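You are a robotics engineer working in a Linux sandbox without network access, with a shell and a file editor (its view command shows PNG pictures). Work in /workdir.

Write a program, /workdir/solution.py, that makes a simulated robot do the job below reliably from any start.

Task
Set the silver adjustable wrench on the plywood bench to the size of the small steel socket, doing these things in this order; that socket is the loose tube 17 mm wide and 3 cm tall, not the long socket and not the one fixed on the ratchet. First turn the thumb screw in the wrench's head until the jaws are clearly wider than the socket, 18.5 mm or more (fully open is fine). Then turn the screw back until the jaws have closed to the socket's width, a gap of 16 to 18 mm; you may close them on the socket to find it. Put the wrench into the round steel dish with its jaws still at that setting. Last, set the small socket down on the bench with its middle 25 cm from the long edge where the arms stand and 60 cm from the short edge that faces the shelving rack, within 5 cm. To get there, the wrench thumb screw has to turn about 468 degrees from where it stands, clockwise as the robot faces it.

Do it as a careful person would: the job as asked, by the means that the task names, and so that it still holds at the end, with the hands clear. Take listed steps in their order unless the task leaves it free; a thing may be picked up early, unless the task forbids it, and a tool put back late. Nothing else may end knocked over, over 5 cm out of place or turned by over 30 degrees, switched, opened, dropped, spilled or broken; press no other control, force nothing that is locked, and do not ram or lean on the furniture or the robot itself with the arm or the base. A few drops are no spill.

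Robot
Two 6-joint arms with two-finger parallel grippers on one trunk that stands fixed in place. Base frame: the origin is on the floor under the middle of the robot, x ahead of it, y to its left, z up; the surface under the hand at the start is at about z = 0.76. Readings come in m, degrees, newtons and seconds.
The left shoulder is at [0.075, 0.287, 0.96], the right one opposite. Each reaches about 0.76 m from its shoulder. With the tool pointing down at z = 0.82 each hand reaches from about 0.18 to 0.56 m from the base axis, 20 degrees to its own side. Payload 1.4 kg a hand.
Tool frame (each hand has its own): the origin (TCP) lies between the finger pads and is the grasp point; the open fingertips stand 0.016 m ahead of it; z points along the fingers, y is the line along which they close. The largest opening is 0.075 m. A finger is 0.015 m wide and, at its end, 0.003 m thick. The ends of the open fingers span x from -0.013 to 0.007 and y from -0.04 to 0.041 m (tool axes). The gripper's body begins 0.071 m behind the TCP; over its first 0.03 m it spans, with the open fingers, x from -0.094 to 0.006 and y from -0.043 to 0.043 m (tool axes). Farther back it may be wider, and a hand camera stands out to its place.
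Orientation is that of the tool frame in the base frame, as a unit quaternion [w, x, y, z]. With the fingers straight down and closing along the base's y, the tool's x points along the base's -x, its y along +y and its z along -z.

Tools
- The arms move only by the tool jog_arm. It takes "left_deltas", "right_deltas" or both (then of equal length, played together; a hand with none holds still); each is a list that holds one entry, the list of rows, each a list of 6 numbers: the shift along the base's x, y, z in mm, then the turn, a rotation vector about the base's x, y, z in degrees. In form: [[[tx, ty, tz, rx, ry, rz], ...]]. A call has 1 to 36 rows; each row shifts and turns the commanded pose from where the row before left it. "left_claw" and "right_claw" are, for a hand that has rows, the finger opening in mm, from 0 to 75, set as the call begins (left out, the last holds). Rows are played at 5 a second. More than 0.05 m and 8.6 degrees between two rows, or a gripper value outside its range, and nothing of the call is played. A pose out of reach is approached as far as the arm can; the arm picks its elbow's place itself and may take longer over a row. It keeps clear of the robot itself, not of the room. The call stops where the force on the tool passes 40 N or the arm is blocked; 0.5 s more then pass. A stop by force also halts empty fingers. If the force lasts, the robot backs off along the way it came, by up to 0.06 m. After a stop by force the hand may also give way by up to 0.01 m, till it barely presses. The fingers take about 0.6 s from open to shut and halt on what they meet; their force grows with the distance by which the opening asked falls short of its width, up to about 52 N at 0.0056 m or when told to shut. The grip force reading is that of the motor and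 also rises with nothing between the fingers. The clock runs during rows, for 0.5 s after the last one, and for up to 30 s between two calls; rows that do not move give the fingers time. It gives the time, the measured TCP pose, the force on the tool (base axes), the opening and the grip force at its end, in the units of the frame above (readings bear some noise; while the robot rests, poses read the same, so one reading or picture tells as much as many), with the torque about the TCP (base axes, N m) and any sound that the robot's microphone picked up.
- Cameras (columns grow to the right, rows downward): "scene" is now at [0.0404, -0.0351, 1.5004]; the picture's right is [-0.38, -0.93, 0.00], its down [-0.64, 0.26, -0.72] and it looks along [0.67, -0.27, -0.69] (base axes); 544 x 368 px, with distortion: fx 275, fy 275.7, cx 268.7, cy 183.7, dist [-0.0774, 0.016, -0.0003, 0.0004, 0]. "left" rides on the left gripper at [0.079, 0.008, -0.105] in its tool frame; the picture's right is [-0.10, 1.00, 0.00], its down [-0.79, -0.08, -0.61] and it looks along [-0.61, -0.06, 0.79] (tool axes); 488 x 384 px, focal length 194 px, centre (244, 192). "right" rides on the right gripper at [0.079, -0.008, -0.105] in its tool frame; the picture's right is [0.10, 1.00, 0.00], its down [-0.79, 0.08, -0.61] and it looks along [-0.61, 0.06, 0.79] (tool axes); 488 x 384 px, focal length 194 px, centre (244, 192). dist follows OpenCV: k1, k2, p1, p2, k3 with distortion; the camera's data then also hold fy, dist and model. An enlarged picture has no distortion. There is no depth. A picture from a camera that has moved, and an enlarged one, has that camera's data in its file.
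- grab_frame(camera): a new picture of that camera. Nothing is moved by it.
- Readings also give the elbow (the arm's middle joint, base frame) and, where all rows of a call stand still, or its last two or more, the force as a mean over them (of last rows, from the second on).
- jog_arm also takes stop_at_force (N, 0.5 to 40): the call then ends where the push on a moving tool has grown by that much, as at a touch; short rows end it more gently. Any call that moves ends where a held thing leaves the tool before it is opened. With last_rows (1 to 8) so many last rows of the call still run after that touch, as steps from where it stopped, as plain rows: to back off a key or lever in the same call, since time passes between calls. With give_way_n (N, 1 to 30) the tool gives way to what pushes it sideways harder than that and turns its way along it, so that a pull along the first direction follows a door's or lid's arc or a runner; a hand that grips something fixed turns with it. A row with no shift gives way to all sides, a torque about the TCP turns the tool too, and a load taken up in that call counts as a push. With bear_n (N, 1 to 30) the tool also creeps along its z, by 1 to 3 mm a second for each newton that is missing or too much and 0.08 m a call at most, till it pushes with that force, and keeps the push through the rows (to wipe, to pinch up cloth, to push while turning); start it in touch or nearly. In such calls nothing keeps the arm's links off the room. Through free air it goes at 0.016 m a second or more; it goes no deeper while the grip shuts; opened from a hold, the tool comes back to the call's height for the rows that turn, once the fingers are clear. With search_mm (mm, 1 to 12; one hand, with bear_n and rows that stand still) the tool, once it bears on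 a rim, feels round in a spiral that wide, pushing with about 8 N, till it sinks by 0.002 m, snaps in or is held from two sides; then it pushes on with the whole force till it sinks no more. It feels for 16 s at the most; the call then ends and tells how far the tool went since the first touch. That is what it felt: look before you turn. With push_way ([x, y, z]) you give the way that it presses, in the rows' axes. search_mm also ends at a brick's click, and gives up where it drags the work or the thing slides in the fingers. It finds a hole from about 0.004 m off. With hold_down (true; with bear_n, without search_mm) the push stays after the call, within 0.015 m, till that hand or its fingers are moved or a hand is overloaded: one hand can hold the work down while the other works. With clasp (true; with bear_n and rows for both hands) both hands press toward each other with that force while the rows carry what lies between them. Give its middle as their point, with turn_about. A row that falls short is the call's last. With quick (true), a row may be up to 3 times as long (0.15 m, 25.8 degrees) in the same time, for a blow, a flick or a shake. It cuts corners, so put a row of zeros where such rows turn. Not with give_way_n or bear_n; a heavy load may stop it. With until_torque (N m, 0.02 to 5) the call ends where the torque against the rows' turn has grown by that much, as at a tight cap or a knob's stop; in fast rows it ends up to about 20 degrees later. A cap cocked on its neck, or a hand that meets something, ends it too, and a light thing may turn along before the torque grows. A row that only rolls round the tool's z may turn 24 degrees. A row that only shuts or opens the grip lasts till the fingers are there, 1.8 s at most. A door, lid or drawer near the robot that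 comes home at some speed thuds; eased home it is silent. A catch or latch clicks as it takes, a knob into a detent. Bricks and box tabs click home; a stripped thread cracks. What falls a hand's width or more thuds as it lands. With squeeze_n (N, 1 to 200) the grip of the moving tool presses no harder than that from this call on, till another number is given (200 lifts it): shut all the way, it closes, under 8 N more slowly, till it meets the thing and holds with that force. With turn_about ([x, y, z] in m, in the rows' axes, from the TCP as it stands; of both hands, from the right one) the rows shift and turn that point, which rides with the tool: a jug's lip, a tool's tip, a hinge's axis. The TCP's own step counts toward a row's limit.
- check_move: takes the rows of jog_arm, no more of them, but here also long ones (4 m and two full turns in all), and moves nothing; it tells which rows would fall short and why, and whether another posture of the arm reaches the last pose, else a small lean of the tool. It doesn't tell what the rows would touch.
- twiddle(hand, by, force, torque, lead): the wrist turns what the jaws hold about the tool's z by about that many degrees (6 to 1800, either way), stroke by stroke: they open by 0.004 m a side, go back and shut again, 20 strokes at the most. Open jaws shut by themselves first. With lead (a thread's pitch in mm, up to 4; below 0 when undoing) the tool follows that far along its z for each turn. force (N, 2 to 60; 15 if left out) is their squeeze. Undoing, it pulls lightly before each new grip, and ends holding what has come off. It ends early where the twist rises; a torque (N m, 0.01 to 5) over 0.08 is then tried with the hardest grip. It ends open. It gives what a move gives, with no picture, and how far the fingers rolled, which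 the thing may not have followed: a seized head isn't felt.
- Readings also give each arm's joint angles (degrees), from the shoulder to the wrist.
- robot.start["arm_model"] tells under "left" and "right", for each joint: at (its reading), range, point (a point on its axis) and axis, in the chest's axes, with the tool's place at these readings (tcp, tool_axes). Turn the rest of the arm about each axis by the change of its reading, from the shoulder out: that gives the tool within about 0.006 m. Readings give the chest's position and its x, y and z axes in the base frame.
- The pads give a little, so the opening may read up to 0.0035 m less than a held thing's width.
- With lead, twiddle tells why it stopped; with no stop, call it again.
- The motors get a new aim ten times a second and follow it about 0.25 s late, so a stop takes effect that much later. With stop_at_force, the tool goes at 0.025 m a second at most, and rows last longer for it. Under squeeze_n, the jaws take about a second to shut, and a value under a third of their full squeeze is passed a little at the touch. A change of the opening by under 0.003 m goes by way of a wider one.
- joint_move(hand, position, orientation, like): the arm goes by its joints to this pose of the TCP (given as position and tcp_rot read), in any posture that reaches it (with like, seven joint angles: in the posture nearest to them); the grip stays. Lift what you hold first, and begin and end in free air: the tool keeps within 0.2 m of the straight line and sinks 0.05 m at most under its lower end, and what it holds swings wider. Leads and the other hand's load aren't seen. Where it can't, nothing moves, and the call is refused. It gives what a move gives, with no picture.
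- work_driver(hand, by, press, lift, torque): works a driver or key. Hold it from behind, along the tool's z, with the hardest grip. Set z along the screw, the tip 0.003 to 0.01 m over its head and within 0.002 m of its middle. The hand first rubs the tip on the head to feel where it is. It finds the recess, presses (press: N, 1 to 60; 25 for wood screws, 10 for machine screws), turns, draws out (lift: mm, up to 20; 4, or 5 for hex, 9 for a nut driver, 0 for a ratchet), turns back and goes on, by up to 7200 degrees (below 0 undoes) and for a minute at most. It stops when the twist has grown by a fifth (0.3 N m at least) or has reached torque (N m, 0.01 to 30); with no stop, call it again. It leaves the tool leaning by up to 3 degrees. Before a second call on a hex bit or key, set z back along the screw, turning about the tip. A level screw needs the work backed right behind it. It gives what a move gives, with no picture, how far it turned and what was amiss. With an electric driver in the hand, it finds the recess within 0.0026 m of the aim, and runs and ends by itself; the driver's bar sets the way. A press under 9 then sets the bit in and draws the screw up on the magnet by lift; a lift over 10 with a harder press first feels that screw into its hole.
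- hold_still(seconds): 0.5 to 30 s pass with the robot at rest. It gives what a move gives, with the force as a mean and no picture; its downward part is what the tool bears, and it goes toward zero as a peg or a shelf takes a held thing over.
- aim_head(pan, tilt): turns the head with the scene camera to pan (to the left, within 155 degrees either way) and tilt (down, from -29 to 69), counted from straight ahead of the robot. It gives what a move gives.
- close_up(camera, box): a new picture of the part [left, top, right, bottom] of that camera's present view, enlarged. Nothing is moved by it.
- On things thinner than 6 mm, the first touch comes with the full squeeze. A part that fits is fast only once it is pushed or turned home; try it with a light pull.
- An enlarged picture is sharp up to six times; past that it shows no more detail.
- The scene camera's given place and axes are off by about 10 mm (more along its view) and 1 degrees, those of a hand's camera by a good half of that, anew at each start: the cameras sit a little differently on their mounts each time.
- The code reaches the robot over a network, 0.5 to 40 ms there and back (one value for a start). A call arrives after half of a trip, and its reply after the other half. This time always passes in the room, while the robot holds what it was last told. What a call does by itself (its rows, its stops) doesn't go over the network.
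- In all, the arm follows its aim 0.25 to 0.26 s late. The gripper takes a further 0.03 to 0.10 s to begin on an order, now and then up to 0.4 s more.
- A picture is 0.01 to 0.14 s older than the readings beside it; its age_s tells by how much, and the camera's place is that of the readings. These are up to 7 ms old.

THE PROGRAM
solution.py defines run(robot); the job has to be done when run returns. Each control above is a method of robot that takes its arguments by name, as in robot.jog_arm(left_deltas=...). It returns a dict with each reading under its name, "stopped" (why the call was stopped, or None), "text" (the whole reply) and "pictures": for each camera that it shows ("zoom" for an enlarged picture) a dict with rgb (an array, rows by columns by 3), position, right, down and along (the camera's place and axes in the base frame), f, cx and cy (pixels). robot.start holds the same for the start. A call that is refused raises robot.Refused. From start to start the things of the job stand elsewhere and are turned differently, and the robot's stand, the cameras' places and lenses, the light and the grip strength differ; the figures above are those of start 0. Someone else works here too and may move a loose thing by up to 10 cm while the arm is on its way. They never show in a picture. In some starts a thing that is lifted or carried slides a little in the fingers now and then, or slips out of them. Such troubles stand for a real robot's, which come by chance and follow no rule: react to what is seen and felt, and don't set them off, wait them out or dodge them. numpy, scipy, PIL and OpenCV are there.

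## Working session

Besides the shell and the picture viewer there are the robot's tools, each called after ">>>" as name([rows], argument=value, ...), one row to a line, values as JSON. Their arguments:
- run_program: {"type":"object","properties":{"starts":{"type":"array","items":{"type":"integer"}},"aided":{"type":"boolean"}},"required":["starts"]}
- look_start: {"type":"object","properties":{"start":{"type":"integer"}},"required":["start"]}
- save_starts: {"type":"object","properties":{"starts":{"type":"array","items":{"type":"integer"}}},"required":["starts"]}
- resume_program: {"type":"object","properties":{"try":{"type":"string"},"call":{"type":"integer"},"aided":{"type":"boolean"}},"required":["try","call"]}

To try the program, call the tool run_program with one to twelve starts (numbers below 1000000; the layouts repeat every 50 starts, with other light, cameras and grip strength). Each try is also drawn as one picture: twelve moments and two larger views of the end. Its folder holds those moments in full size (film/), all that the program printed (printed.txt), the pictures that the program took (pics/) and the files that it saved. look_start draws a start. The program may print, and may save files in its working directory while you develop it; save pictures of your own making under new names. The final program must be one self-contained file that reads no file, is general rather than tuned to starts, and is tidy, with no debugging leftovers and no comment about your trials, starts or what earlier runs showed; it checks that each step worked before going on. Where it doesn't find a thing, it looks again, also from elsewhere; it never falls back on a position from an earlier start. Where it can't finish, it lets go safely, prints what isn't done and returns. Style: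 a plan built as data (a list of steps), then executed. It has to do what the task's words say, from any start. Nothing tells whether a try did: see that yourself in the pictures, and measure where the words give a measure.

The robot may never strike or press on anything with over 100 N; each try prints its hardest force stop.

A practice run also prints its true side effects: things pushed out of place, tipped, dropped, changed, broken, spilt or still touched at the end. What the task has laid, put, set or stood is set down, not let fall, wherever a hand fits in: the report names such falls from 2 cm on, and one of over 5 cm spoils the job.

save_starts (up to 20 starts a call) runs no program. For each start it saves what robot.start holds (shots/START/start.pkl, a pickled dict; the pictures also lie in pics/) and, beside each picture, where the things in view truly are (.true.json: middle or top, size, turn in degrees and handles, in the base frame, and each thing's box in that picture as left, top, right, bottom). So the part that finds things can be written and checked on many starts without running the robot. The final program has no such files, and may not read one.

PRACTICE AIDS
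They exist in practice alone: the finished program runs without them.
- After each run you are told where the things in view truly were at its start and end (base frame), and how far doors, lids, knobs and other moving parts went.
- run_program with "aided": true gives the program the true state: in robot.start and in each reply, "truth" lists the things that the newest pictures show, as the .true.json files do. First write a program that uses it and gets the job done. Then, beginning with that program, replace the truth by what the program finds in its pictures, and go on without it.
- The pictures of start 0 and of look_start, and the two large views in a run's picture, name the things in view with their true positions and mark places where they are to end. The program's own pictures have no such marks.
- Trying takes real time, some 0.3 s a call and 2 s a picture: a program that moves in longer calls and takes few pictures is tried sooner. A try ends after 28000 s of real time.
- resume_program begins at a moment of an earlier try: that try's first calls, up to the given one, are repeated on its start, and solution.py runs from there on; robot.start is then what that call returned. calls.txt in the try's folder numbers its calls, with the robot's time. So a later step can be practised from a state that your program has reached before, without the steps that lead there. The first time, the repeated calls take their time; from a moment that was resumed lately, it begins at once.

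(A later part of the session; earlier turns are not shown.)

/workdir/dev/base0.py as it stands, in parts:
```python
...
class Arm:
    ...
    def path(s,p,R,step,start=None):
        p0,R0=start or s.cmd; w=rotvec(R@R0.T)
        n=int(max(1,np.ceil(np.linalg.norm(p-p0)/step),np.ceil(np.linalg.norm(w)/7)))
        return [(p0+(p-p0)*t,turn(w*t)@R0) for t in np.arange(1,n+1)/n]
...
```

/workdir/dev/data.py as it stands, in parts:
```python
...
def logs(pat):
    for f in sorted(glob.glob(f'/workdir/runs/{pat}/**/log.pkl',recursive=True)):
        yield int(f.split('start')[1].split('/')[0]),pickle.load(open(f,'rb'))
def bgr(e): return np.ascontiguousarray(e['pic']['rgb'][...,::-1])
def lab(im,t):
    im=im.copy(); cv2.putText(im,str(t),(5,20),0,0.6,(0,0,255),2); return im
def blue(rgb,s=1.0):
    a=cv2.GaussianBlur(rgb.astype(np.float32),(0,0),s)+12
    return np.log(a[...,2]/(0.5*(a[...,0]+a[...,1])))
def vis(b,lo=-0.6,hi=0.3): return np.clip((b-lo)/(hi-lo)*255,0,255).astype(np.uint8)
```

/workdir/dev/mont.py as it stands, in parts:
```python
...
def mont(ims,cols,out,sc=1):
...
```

View /workdir/dev/m.png

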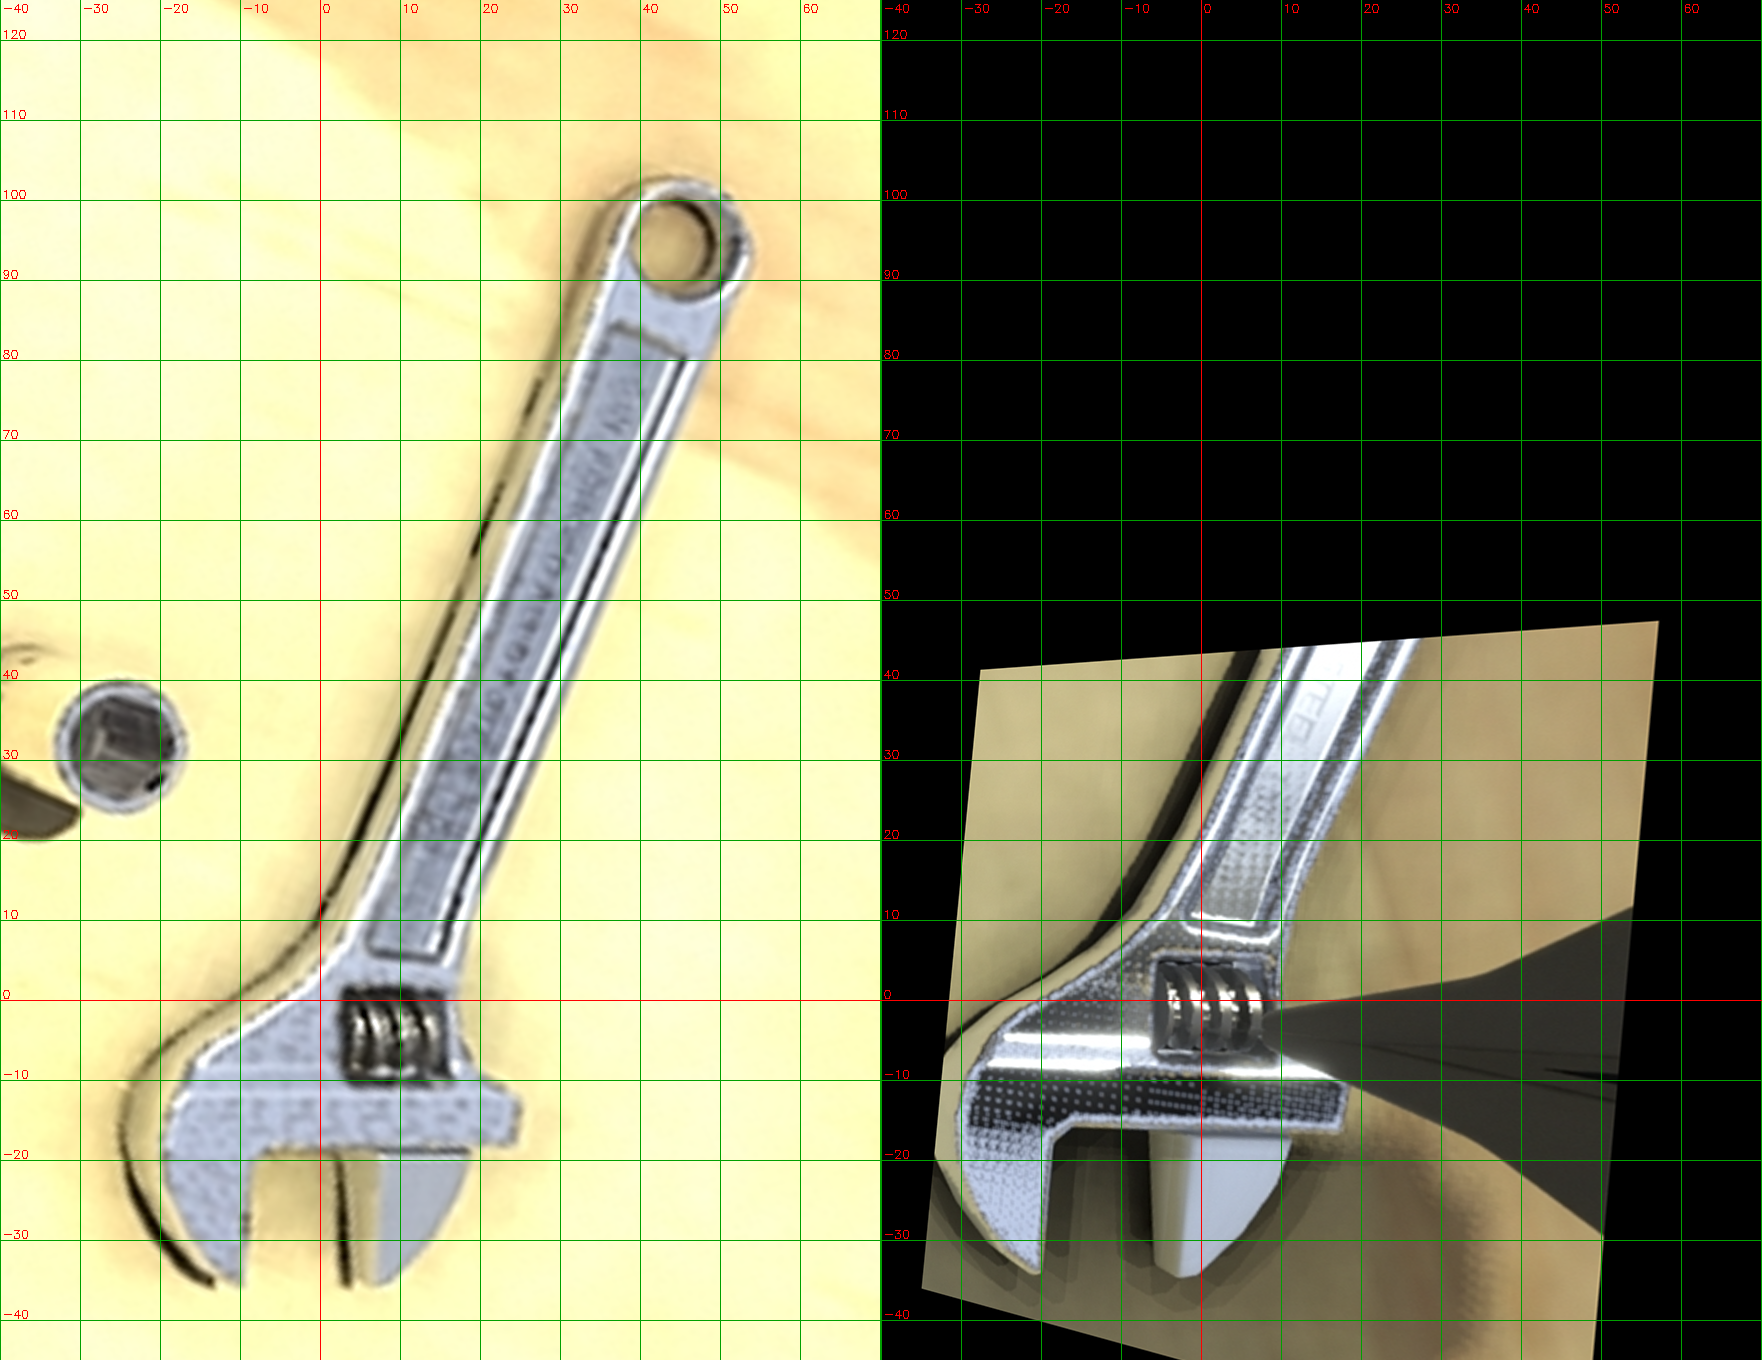

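```bash
cd /workdir && ls -la . dev runs | head -100 && cat dev/base0.py
```

```text
.:
total 36
drwxr-xr-x  7 agent agent 4096 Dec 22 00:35 .
drwxr-xr-x 22 root  root  4096 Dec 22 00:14 ..
drwxr-xr-x  2 agent agent 4096 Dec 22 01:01 dev
drwxr-xr-x  2 agent agent 4096 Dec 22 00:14 pics
drwxr-xr-x 21 agent agent 4096 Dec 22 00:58 runs
drwxr-xr-x 52 agent agent 4096 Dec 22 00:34 shots
-rw-r--r--  1 agent agent 7262 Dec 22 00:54 solution.py
drwxr-xr-x  3 agent agent 4096 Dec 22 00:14 start0

dev:
total 3496
drwxr-xr-x 2 agent agent    4096 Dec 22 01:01 .
drwxr-xr-x 7 agent agent    4096 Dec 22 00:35 ..
-rw-r--r-- 1 agent agent    4866 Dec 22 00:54 base0.py
-rw-r--r-- 1 agent agent     648 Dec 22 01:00 data.py
-rw-r--r-- 1 agent agent    1296 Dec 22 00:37 kin.py
-rw-r--r-- 1 agent agent    4228 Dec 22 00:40 l.py
-rw-r--r-- 1 agent agent    2932 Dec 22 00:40 lib0.py
-rw-r--r-- 1 agent agent 1743025 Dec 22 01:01 m.png
-rw-r--r-- 1 agent agent 1773378 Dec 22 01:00 m2.png
-rw-r--r-- 1 agent agent     638 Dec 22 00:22 mont.py
-rw-r--r-- 1 agent agent     325 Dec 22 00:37 t1.py
-rw-r--r-- 1 agent agent    1625 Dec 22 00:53 t2.py
-rw-r--r-- 1 agent agent     735 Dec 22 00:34 tab.py
-rw-r--r-- 1 agent agent     297 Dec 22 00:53 truths.py
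-rw-r--r-- 1 agent agent     382 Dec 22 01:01 v0.py

runs:
total 84
drwxr-xr-x 21 agent agent 4096 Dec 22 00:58 .
drwxr-xr-x  7 agent agent 4096 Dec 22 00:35 ..
drwxr-xr-x  3 agent agent 4096 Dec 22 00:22 002_start1
drwxr-xr-x  4 agent agent 4096 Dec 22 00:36 005_start4
drwxr-xr-x  4 agent agent 4096 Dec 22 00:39 006_start8
drwxr-xr-x  4 agent agent 4096 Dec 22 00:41 007_start29
drwxr-xr-x  4 agent agent 4096 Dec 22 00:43 008_start29
drwxr-xr-x  4 agent agent 4096 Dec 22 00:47 009_start29
drwxr-xr-x  4 agent agent 4096 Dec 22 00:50 010_start29
drwxr-xr-x  4 agent agent 4096 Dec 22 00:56 011_start0
drwxr-xr-x  4 agent agent 4096 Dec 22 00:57 011_start1
drwxr-xr-x  4 agent agent 4096 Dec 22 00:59 011_start104
drwxr-xr-x  4 agent agent 4096 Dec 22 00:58 011_start107
drwxr-xr-x  4 agent agent 4096 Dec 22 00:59 011_start110
drwxr-xr-x  4 agent agent 4096 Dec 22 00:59 011_start113
drwxr-xr-x  4 agent agent 4096 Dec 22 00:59 011_start122
drwxr-xr-x  4 agent agent 4096 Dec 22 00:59 011_start126
drwxr-xr-x  4 agent agent 4096 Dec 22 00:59 011_start131
drwxr-xr-x  4 agent agent 4096 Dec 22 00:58 011_start135
drwxr-xr-x  4 agent agent 4096 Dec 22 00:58 011_start2
drwxr-xr-x  4 agent agent 4096 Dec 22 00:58 011_start3
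import numpy as np, cv2, pickle
from scipy.spatial.transform import Rotation
np.set_printoptions(precision=4,suppress=True,linewidth=200)
UP=np.array([0.,0,1])
def turn(v): return cv2.Rodrigues(np.radians(np.asarray(v,float)))[0]
def rotvec(R): return np.degrees(Rotation.from_matrix(R).as_rotvec())
def heading(a): return np.array([np.cos(np.radians(a)),np.sin(np.radians(a)),0.])
def bearing(v): return float(np.degrees(np.arctan2(v[1],v[0])))
def tool_axes(yaw,pitch=0,lean=0):
    return turn([0,0,yaw-180])@turn([lean,0,0])@turn([0,-pitch,0])@np.diag([-1.,1,-1])
J=[0,1,3,4,5,6]
class Arm:
    def __init__(s,rig,side):
        s.rig=rig;s.side=side
        st=rig.robot.start; m=rig.model[side]
        s.at=np.array(m['at'])[J]; s.ax=np.array(m['axis'])[J]; s.ax/=np.linalg.norm(s.ax,axis=1)[:,None]
        s.pt=np.array(m['point'])[J]+st['chest position']; s.rng=np.array(m['range'])[J]
        s.p0=np.array(m['tcp'])+st['chest position']; s.R0=Rotation.from_matrix(np.array(m['tool_axes']).T).as_matrix()
        s.base=s.pt[0]
        s.cmd=s.pose()
    def read(s,k): return s.rig.state[s.side+'_'+k]
    def pose(s):
        w,x,y,z=s.read('tcp_rot')
        return np.array(s.read('position')),Rotation.from_quat([x,y,z,w]).as_matrix()
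    def joints(s): return np.array(s.read('joint angles'))[J]
    def forward(s,q):
        R=np.eye(3);t=np.zeros(3);A=[];P=[]
        for a,p,d in zip(s.ax,s.pt,q-s.at):
            A.append(R@a);P.append(R@p+t)
            Q=turn(a*d); t=t+R@(p-Q@p);R=R@Q
        p=R@s.p0+t;A=np.array(A)
        return p,R@s.R0,np.vstack([np.cross(A,p-np.array(P)).T,A.T])
    def solve(s,p,R,q=None,margin=3,elbow=22):
        if q is None:
            az=bearing(p-s.base); sg=s.ax[0][2]
            roll=(bearing(R[:,0])-az)%360-180
            q=np.array([az*sg,45,80,55,90,roll*s.ax[5][2]])
        for i in range(30):
            P,Q,Jm=s.forward(q)
            e=np.r_[p-P,cv2.Rodrigues(R@Q.T)[0].ravel()]
            if np.abs(e).max()<2e-5:
                ok=np.minimum(q-s.rng[:,0],s.rng[:,1]-q).min()>=margin and q[2]>=elbow
                return q if ok else None
            d=np.degrees(np.linalg.solve(Jm.T@Jm+1e-5*np.eye(6),Jm.T@e))
            q=q+d*min(1,25/np.abs(d).max())
        return None
    def play(s,poses,claw=None,**k):
        rows=[]
        for p,R in poses:
            rows.append([float(x) for x in np.r_[(p-s.cmd[0])*1000,rotvec(R@s.cmd[1].T)]]); s.cmd=(np.array(p),R)
        if claw is not None: k[s.side+'_claw']=claw
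        for i in range(0,len(rows),36):
            s.rig.state=s.rig.robot.jog_arm(**{s.side+'_deltas':[rows[i:i+36]]},**k)
            s.rig.extra()
    def path(s,p,R,step,start=None):
        p0,R0=start or s.cmd; w=rotvec(R@R0.T)
        n=int(max(1,np.ceil(np.linalg.norm(p-p0)/step),np.ceil(np.linalg.norm(w)/7)))
        return [(p0+(p-p0)*t,turn(w*t)@R0) for t in np.arange(1,n+1)/n]
    def line(s,p,R=None,step=0.02,claw=None,rest=0,**k):
        R=s.cmd[1] if R is None else R
        s.play(s.path(np.array(p),R,step)+[(np.array(p),R)]*rest,claw,**k)
    def travel(s,p,R,claw=None):
        p=np.array(p,float)
        q0=s.solve(*s.cmd,s.joints(),-5,0);q0=s.joints() if q0 is None else q0
        q1=s.solve(p,R,margin=0,elbow=5)
        poses=[];z0=s.cmd[0][2];last=s.cmd
        for t in np.linspace(0,1,121)[1:]:
            P,Q,_=s.forward(q0+(q1-q0)*t); P[2]=max(P[2],min(z0,p[2]))
            if np.linalg.norm(P-last[0])>0.028 or np.linalg.norm(rotvec(Q@last[1].T))>6: last=(P,Q);poses.append(last)
        s.play(poses+[(p,R)],claw)
    def settle(s,p,tol=0.0015,n=4):
        for i in range(n):
            e=p-s.pose()[0]
            if np.abs(e).max()<tol: break
            s.line(s.cmd[0]+e*0.8,step=0.004)
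class Rig:
    def __init__(s,robot,model=None):
        s.robot=robot;s.state=robot.start;s.model=model or robot.start['arm_model']
        s.left=Arm(s,'left');s.right=Arm(s,'right');s.log=[]
    def extra(s):
        if s.state['stopped']: print('   STOPPED',s.state['stopped'])
        for l in s.state['text'].split('\n'):
            if not l.startswith(('clock','left_','right_','chest','head','left joints','right joints')): print('   >>',l)
    def shot(s,cam,tag,box=None):
        o=s.robot.grab_frame(camera=cam) if box is None else s.robot.close_up(camera=cam,box=[int(round(x)) for x in box])
        pic=o['pictures'][cam if box is None else 'zoom']
        s.log.append(dict(tag=tag,cam=cam,pic=pic,truth=o.get('truth'),state={k:v for k,v in s.state.items() if k not in('pictures','truth','text','arm_model')}))
        return pic
def proj(pic,P):
    d=np.array(P)-pic['position']
    z=d@pic['along']
    x=d@pic['right']/z;y=d@pic['down']/z
    if 'dist' in pic:
        k=pic['dist'];r2=x*x+y*y;g=1+k[0]*r2+k[1]*r2*r2;x=x*g;y=y*g
    return np.stack([pic['cx']+pic['f']*x,pic['cy']+pic.get('fy',pic['f'])*y],-1)
```

```bash
cd /workdir && cat solution.py | tail -120 && cat dev/data.py dev/v0.py dev/mont.py dev/truths.py
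```

```text
        s.base=s.pt[0]
        s.cmd=s.pose()
    def read(s,k): return s.rig.state[s.side+'_'+k]
    def pose(s):
        w,x,y,z=s.read('tcp_rot')
        return np.array(s.read('position')),Rotation.from_quat([x,y,z,w]).as_matrix()
    def joints(s): return np.array(s.read('joint angles'))[J]
    def forward(s,q):
        R=np.eye(3);t=np.zeros(3);A=[];P=[]
        for a,p,d in zip(s.ax,s.pt,q-s.at):
            A.append(R@a);P.append(R@p+t)
            Q=turn(a*d); t=t+R@(p-Q@p);R=R@Q
        p=R@s.p0+t;A=np.array(A)
        return p,R@s.R0,np.vstack([np.cross(A,p-np.array(P)).T,A.T])
    def solve(s,p,R,q=None,margin=3,elbow=22):
        if q is None:
            az=bearing(p-s.base); sg=s.ax[0][2]
            roll=(bearing(R[:,0])-az)%360-180
            q=np.array([az*sg,45,80,55,90,roll*s.ax[5][2]])
        for i in range(30):
            P,Q,Jm=s.forward(q)
            e=np.r_[p-P,cv2.Rodrigues(R@Q.T)[0].ravel()]
            if np.abs(e).max()<2e-5:
                ok=np.minimum(q-s.rng[:,0],s.rng[:,1]-q).min()>=margin and q[2]>=elbow
                return q if ok else None
            d=np.degrees(np.linalg.solve(Jm.T@Jm+1e-5*np.eye(6),Jm.T@e))
            q=q+d*min(1,25/np.abs(d).max())
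        return None
    def play(s,poses,claw=None,**k):
        rows=[]
        for p,R in poses:
            rows.append([float(x) for x in np.r_[(p-s.cmd[0])*1000,rotvec(R@s.cmd[1].T)]]); s.cmd=(np.array(p),R)
        if claw is not None: k[s.side+'_claw']=claw
        for i in range(0,len(rows),36):
            s.rig.state=s.rig.robot.jog_arm(**{s.side+'_deltas':[rows[i:i+36]]},**k)
            s.rig.extra()
    def path(s,p,R,step,start=None):
        p0,R0=start or s.cmd; w=rotvec(R@R0.T)
        n=int(max(1,np.ceil(np.linalg.norm(p-p0)/step),np.ceil(np.linalg.norm(w)/7)))
        return [(p0+(p-p0)*t,turn(w*t)@R0) for t in np.arange(1,n+1)/n]
    def line(s,p,R=None,step=0.02,claw=None,rest=0,**k):
        R=s.cmd[1] if R is None else R
        s.play(s.path(np.array(p),R,step)+[(np.array(p),R)]*rest,claw,**k)
    def travel(s,p,R,claw=None):
        p=np.array(p,float)
        q0=s.solve(*s.cmd,s.joints(),-5,0);q0=s.joints() if q0 is None else q0
        q1=s.solve(p,R,margin=0,elbow=5)
        poses=[];z0=s.cmd[0][2];last=s.cmd
        for t in np.linspace(0,1,121)[1:]:
            P,Q,_=s.forward(q0+(q1-q0)*t); P[2]=max(P[2],min(z0,p[2]))
            if np.linalg.norm(P-last[0])>0.028 or np.linalg.norm(rotvec(Q@last[1].T))>6: last=(P,Q);poses.append(last)
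        s.play(poses+[(p,R)],claw)
    def settle(s,p,tol=0.0015,n=4):
        for i in range(n):
            e=p-s.pose()[0]
            if np.abs(e).max()<tol: break
            s.line(s.cmd[0]+e*0.8,step=0.004)
class Rig:
    def __init__(s,robot,model=None):
        s.robot=robot;s.state=robot.start;s.model=model or robot.start['arm_model']
        s.left=Arm(s,'left');s.right=Arm(s,'right');s.log=[]
    def extra(s):
        if s.state['stopped']: print('   STOPPED',s.state['stopped'])
        for l in s.state['text'].split('\n'):
            if not l.startswith(('clock','left_','right_','chest','head','left joints','right joints')): print('   >>',l)
    def shot(s,cam,tag,box=None):
        o=s.robot.grab_frame(camera=cam) if box is None else s.robot.close_up(camera=cam,box=[int(round(x)) for x in box])
        pic=o['pictures'][cam if box is None else 'zoom']
        s.log.append(dict(tag=tag,cam=cam,pic=pic,truth=o.get('truth'),state={k:v for k,v in s.state.items() if k not in('pictures','truth','text','arm_model')}))
        return pic
def proj(pic,P):
    d=np.array(P)-pic['position']
    z=d@pic['along']
    x=d@pic['right']/z;y=d@pic['down']/z
    if 'dist' in pic:
        k=pic['dist'];r2=x*x+y*y;g=1+k[0]*r2+k[1]*r2*r2;x=x*g;y=y*g
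    return np.stack([pic['cx']+pic['f']*x,pic['cy']+pic.get('fy',pic['f'])*y],-1)
def box(c,w,cam):
    W,H=(544,368) if cam=='scene' else (488,384)
    h=w*H/W; c=[min(max(c[0],w),W-w),min(max(c[1],h),H-h)]
    return [c[0]-w,c[1]-h,c[0]+w,c[1]+h]
def run(robot):
    g=Rig(robot)
    try: collect(robot,g)
    finally: pickle.dump(g.log,open('log.pkl','wb'))
def collect(robot,g):
    T={t['name']:t for t in robot.start['truth']}
    g.left.travel([0.17,0.47,1.0],tool_axes(180+55))
    g.right.travel([0.17,-0.47,1.0],tool_axes(180-55))
    for a in (g.left,g.right):
        g.shot(a.side,'fopen',box((244,175),75,a.side))
        a.line(a.cmd[0],claw=0,rest=4); g.shot(a.side,'fshut',box((244,175),75,a.side))
    for pan,tilt in ((45,52),(-40,52),(0,58)):
        g.state=robot.aim_head(pan=pan,tilt=tilt); full=g.shot('scene','bench')
    for t in g.log[-1]['truth']: T[t['name']]=t
    for P in ((0.35,0.12),(0.35,-0.2),(0.6,0.12),(0.6,-0.2),(0.9,0.35)):
        g.shot('scene','tile',box(proj(full,[*P,0.76]),90,'scene'))
    w=T['adjustable wrench'];W=np.array(w['centre']);u=heading(w['yaw'])
    S=np.array(T['small 7/16 inch socket']['centre']);D=np.array(T['steel parts dish']['centre'])
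    def visit(arms,P,opts,hs,tag,claw,zooms):
        for yaw,pitch in opts:
            for a in arms:
                R=tool_axes(yaw if yaw is not None else bearing(P-a.base)+180,pitch)
                if all(a.solve(P+UP*h,R) is not None for h in hs):
                    a.travel(P+UP*hs[0],R,claw=claw)
                    for h,zs in zip(hs,zooms):
                        a.line(P+UP*h); a.settle(P+UP*h,0.003,2)
                        for z in zs: g.shot(a.side,tag+str(int(h*1000)),box((244,170),z,a.side) if z else None)
                    a.line(P+UP*hs[0])
                    return a
    def park(a):
        if a: s=1 if a.side=='left' else -1; a.travel([0.17,0.47*s,1.0],tool_axes(180+55*s))
    P=W+0.012*u;P[2]=0.776
    park(visit((g.right,g.left),P,[(w['yaw']+k,t) for t in (0,15,30) for k in (0,180)],(0.07,0.025),'grasp',75,((0,130),(130,))))
    P=W+turn([0,0,w['yaw']])@[0.039,0.001,0];P[2]=0.786
    park(visit((g.right,g.left),P,[(w['yaw']-65,t) for t in (0,10,20)],(0.06,0.014),'stroke',0,((),(55,130))))
    P=S.copy();P[2]=0.781
    park(visit((g.right,g.left),P,[(None,t) for t in (0,15,30)],(0.08,0.04),'socket',75,((0,100),(60,))))
    P=D.copy();P[2]=0.80
    visit((g.right,),P,[(None,t) for t in (0,15,30,40)],(0.08,),'dish',75,((0,),))
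import pickle,glob,cv2,numpy as np,sys
sys.path.insert(0,'/workdir/dev')
from mont import mont
def logs(pat):
    for f in sorted(glob.glob(f'/workdir/runs/{pat}/**/log.pkl',recursive=True)):
        yield int(f.split('start')[1].split('/')[0]),pickle.load(open(f,'rb'))
def bgr(e): return np.ascontiguousarray(e['pic']['rgb'][...,::-1])
def lab(im,t):
    im=im.copy(); cv2.putText(im,str(t),(5,20),0,0.6,(0,0,255),2); return im
def blue(rgb,s=1.0):
    a=cv2.GaussianBlur(rgb.astype(np.float32),(0,0),s)+12
    return np.log(a[...,2]/(0.5*(a[...,0]+a[...,1])))
def vis(b,lo=-0.6,hi=0.3): return np.clip((b-lo)/(hi-lo)*255,0,255).astype(np.uint8)
import sys; sys.path.insert(0,'/workdir/dev')
from data import *
exec(open('/workdir/dev/base0.py').read())
def rect(pic,img,o,X,Y,z,xr,yr,res):
    xs=np.arange(*xr,res);ys=np.arange(*yr,res)
    gx,gy=np.meshgrid(xs,ys[::-1])
    P=o+gx[...,None]*X+gy[...,None]*Y; P[...,2]=z
    uv=proj(pic,P).astype(np.float32)-0.5
    return cv2.remap(img,uv[...,0],uv[...,1],cv2.INTER_CUBIC)
import sys,cv2,numpy as np
def mont(ims,cols,out,sc=1):
    h=max(i.shape[0] for i in ims);w=max(i.shape[1] for i in ims)
    rows=(len(ims)+cols-1)//cols
    M=np.zeros((rows*h,cols*w,3),np.uint8)
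    for k,i in enumerate(ims):
        if i.ndim==2: i=cv2.cvtColor(i,cv2.COLOR_GRAY2BGR)
        M[k//cols*h:k//cols*h+i.shape[0],k%cols*w:k%cols*w+i.shape[1]]=i
    if sc!=1: M=cv2.resize(M,None,fx=sc,fy=sc,interpolation=cv2.INTER_AREA if sc<1 else cv2.INTER_CUBIC)
    cv2.imwrite(out,M)
if __name__=='__main__':
    out=sys.argv[1];cols=int(sys.argv[2]);sc=float(sys.argv[3])
    mont([cv2.imread(f) for f in sys.argv[4:]],cols,out,sc)
import json,glob,os
def truths():
    out={}
    for s in sorted(int(x) for x in os.listdir('/workdir/shots')):
        T={}
        for f in glob.glob(f'/workdir/shots/{s}/pics/*.true.json'):
            for t in json.load(open(f))['things']: T[t['name']]=t
        if T: out[s]=T
    return out
```

```bash
cd /workdir && cat > dev/s1.py <<'E'
import sys; sys.path.insert(0,'/workdir/dev')
from data import *
tag=sys.argv[1]; idx=int(sys.argv[2]); cols=int(sys.argv[3]); sc=float(sys.argv[4])
ims=[]
for s,L in logs('011*'):
    es=[e for e in L if e['tag']==tag]
    if len(es)>idx: ims.append(lab(bgr(es[idx]),f"{s} {es[idx]['cam']}"))
mont(ims,cols,'/workdir/dev/m.png',sc)
E
python3 dev/s1.py stroke14 0 4 0.9; python3 - <<'E'
import sys; sys.path.insert(0,'/workdir/dev')
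from data import *
for s,L in logs('011_start0'):
    for e in L:
        p=e['pic']; print(e['tag'],e['cam'],p['rgb'].shape,{k:(np.round(v,3) if k!='rgb' else 0) for k,v in p.items() if k in('f','cx','cy','age_s')}, list(p.keys()) if e['tag']=='bench' else '')
    print(L[-5]['truth'])
    print(L[-5]['state'])
E
```

```text
fopen left (384, 488, 3) {'f': np.float64(632.5), 'cx': np.float64(244.0), 'cy': np.float64(247.3), 'age_s': np.float64(0.024)} 
fshut left (384, 488, 3) {'f': np.float64(632.5), 'cx': np.float64(244.0), 'cy': np.float64(247.3), 'age_s': np.float64(0.04)} 
fopen right (384, 488, 3) {'f': np.float64(632.5), 'cx': np.float64(244.0), 'cy': np.float64(247.3), 'age_s': np.float64(0.038)} 
fshut right (384, 488, 3) {'f': np.float64(632.5), 'cx': np.float64(244.0), 'cy': np.float64(247.3), 'age_s': np.float64(0.021)} 
bench scene (368, 544, 3) {'f': np.float64(275.0), 'cx': np.float64(268.7), 'cy': np.float64(183.7), 'age_s': np.float64(0.049)} ['position', 'right', 'down', 'along', 'f', 'cx', 'cy', 'fy', 'dist', 'model', 'age_s', 'rgb']
bench scene (368, 544, 3) {'f': np.float64(275.0), 'cx': np.float64(268.7), 'cy': np.float64(183.7), 'age_s': np.float64(0.022)} ['position', 'right', 'down', 'along', 'f', 'cx', 'cy', 'fy', 'dist', 'model', 'age_s', 'rgb']
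bench scene (368, 544, 3) {'f': np.float64(275.0), 'cx': np.float64(268.7), 'cy': np.float64(183.7), 'age_s': np.float64(0.018)} ['position', 'right', 'down', 'along', 'f', 'cx', 'cy', 'fy', 'dist', 'model', 'age_s', 'rgb']
tile scene (371, 544, 3) {'f': np.float64(810.9), 'cx': np.float64(402.6), 'cy': np.float64(66.1), 'age_s': np.float64(0.048)} 
tile scene (371, 544, 3) {'f': np.float64(804.6), 'cx': np.float64(58.2), 'cy': np.float64(66.2), 'age_s': np.float64(0.045)} 
tile scene (371, 544, 3) {'f': np.float64(814.0), 'cx': np.float64(384.4), 'cy': np.float64(277.2), 'age_s': np.float64(0.041)} 
tile scene (371, 544, 3) {'f': np.float64(809.7), 'cx': np.float64(88.1), 'cy': np.float64(277.2), 'age_s': np.float64(0.048)} 
tile scene (371, 544, 3) {'f': np.float64(785.9), 'cx': np.float64(539.5), 'cy': np.float64(452.9), 'age_s': np.float64(0.035)} 
socket80 right (384, 488, 3) {'f': np.float64(194.4), 'cx': np.float64(244.0), 'cy': np.float64(192.0), 'age_s': np.float64(0.029)} 
socket80 right (384, 488, 3) {'f': np.float64(472.5), 'cx': np.float64(244.0), 'cy': np.float64(245.5), 'age_s': np.float64(0.035)} 
socket40 right (384, 488, 3) {'f': np.float64(790.6), 'cx': np.float64(244.0), 'cy': np.float64(281.5), 'age_s': np.float64(0.035)} 
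dish80 right (384, 488, 3) {'f': np.float64(194.4), 'cx': np.float64(244.0), 'cy': np.float64(192.0), 'age_s': np.float64(0.029)} 
[{'name': 'adjustable wrench', 'centre': [0.545, 0.012, 0.765], 'size': [0.152, 0.041, 0.011], 'yaw': -82.0, 'tilt': 1, 'foot_top_z': [0.757, 0.772]}, {'name': 'steel parts dish', 'centre': [0.634, -0.208, 0.781], 'size': [0.15, 0.146, 0.042], 'yaw': 155.0, 'tilt': 0, 'foot_top_z': [0.76, 0.802]}, {'name': 'small 7/16 inch socket', 'centre': [0.479, -0.196, 0.774], 'size': [0.017, 0.017, 0.028], 'yaw': -81.0, 'tilt': 0, 'foot_top_z': [0.76, 0.788]}, {'name': 'plywood bench top', 'top': [0.55, 0.01, 0.76], 'size': [1.44, 0.42], 'yaw': -90.0}]
{'stopped': None, 'clock': 16.2, 'left_position': [0.1706, 0.4714, 0.9996], 'left_tcp_rot': [-0.001, -0.462, 0.887, 0.0], 'left_contact_force': [1.0, 1.4, 0.7], 'left_ft_torque': [0.04, -0.01, 0.0], 'left_opening': 0.0001, 'left_grasp_force': 40.2, 'left_joint angles': [-56.7, -5.1, 0.0, 105.0, 80.2, 90.1, -1.7], 'left_elbow': [0.0599, 0.2987, 1.2214], 'right_position': [0.1701, -0.4706, 1.0002], 'right_tcp_rot': [0.0, 0.463, 0.887, -0.001], 'right_contact_force': [0.7, 0.7, 0.7], 'right_ft_torque': [-0.02, -0.01, -0.03], 'right_opening': 0.0, 'right_grasp_force': 35.3, 'right_joint angles': [-56.8, -5.4, 0.0, 105.1, 80.2, 90.1, -1.6], 'right_elbow': [0.0587, -0.2969, 1.2214], 'chest position': [-0.0, 0.0001, 0.9601], 'chest axes': [[1.0, 0.0, 0.0], [0.0, 1.0, 0.0], [0.0, 0.0, 1.0]], 'head pan, tilt': [-0.1, 57.9]}
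```

View /workdir/dev/m.png

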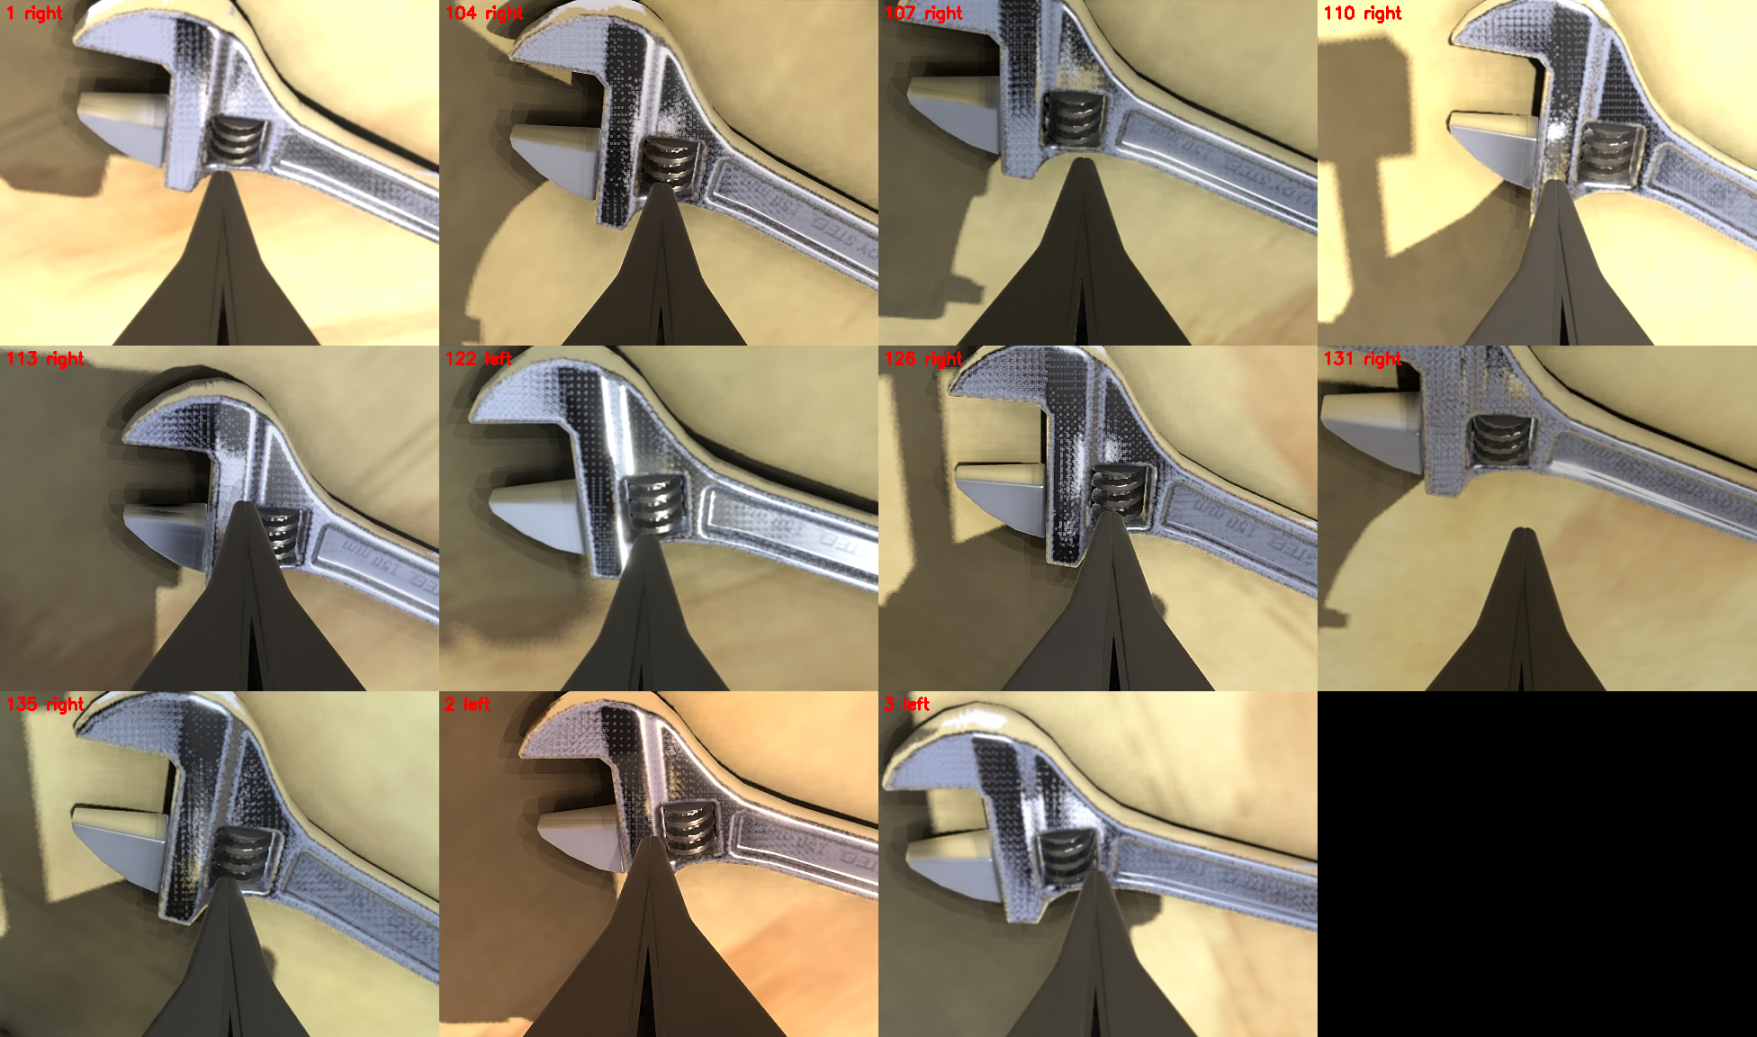

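View /workdir/start0/pics/000_scene.png

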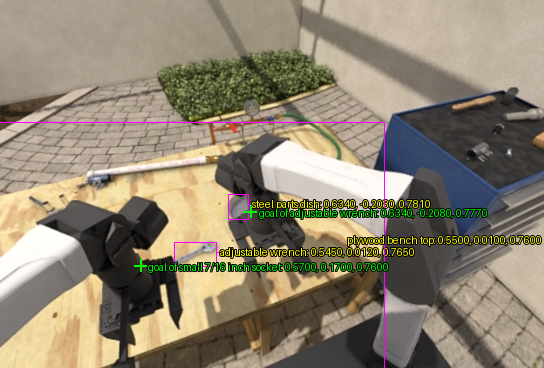

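```bash
cd /workdir && cat > dev/s2.py <<'E'
import sys; sys.path.insert(0,'/workdir/dev')
from data import *
tag=sys.argv[1]; idx=int(sys.argv[2]); cols=int(sys.argv[3]); sc=float(sys.argv[4])
ims=[]
for s,L in logs('011*'):
    es=[e for e in L if e['tag']==tag]
    if len(es)>idx:
        b=blue(es[idx]['pic']['rgb'],1.2)
        ims.append(lab(cv2.cvtColor(vis(b),cv2.COLOR_GRAY2BGR),f"{s} {es[idx]['cam']}"))
mont(ims,cols,'/workdir/dev/m.png',sc)
E
python3 dev/s2.py stroke14 0 4 0.9
```

```text
(no output)
```

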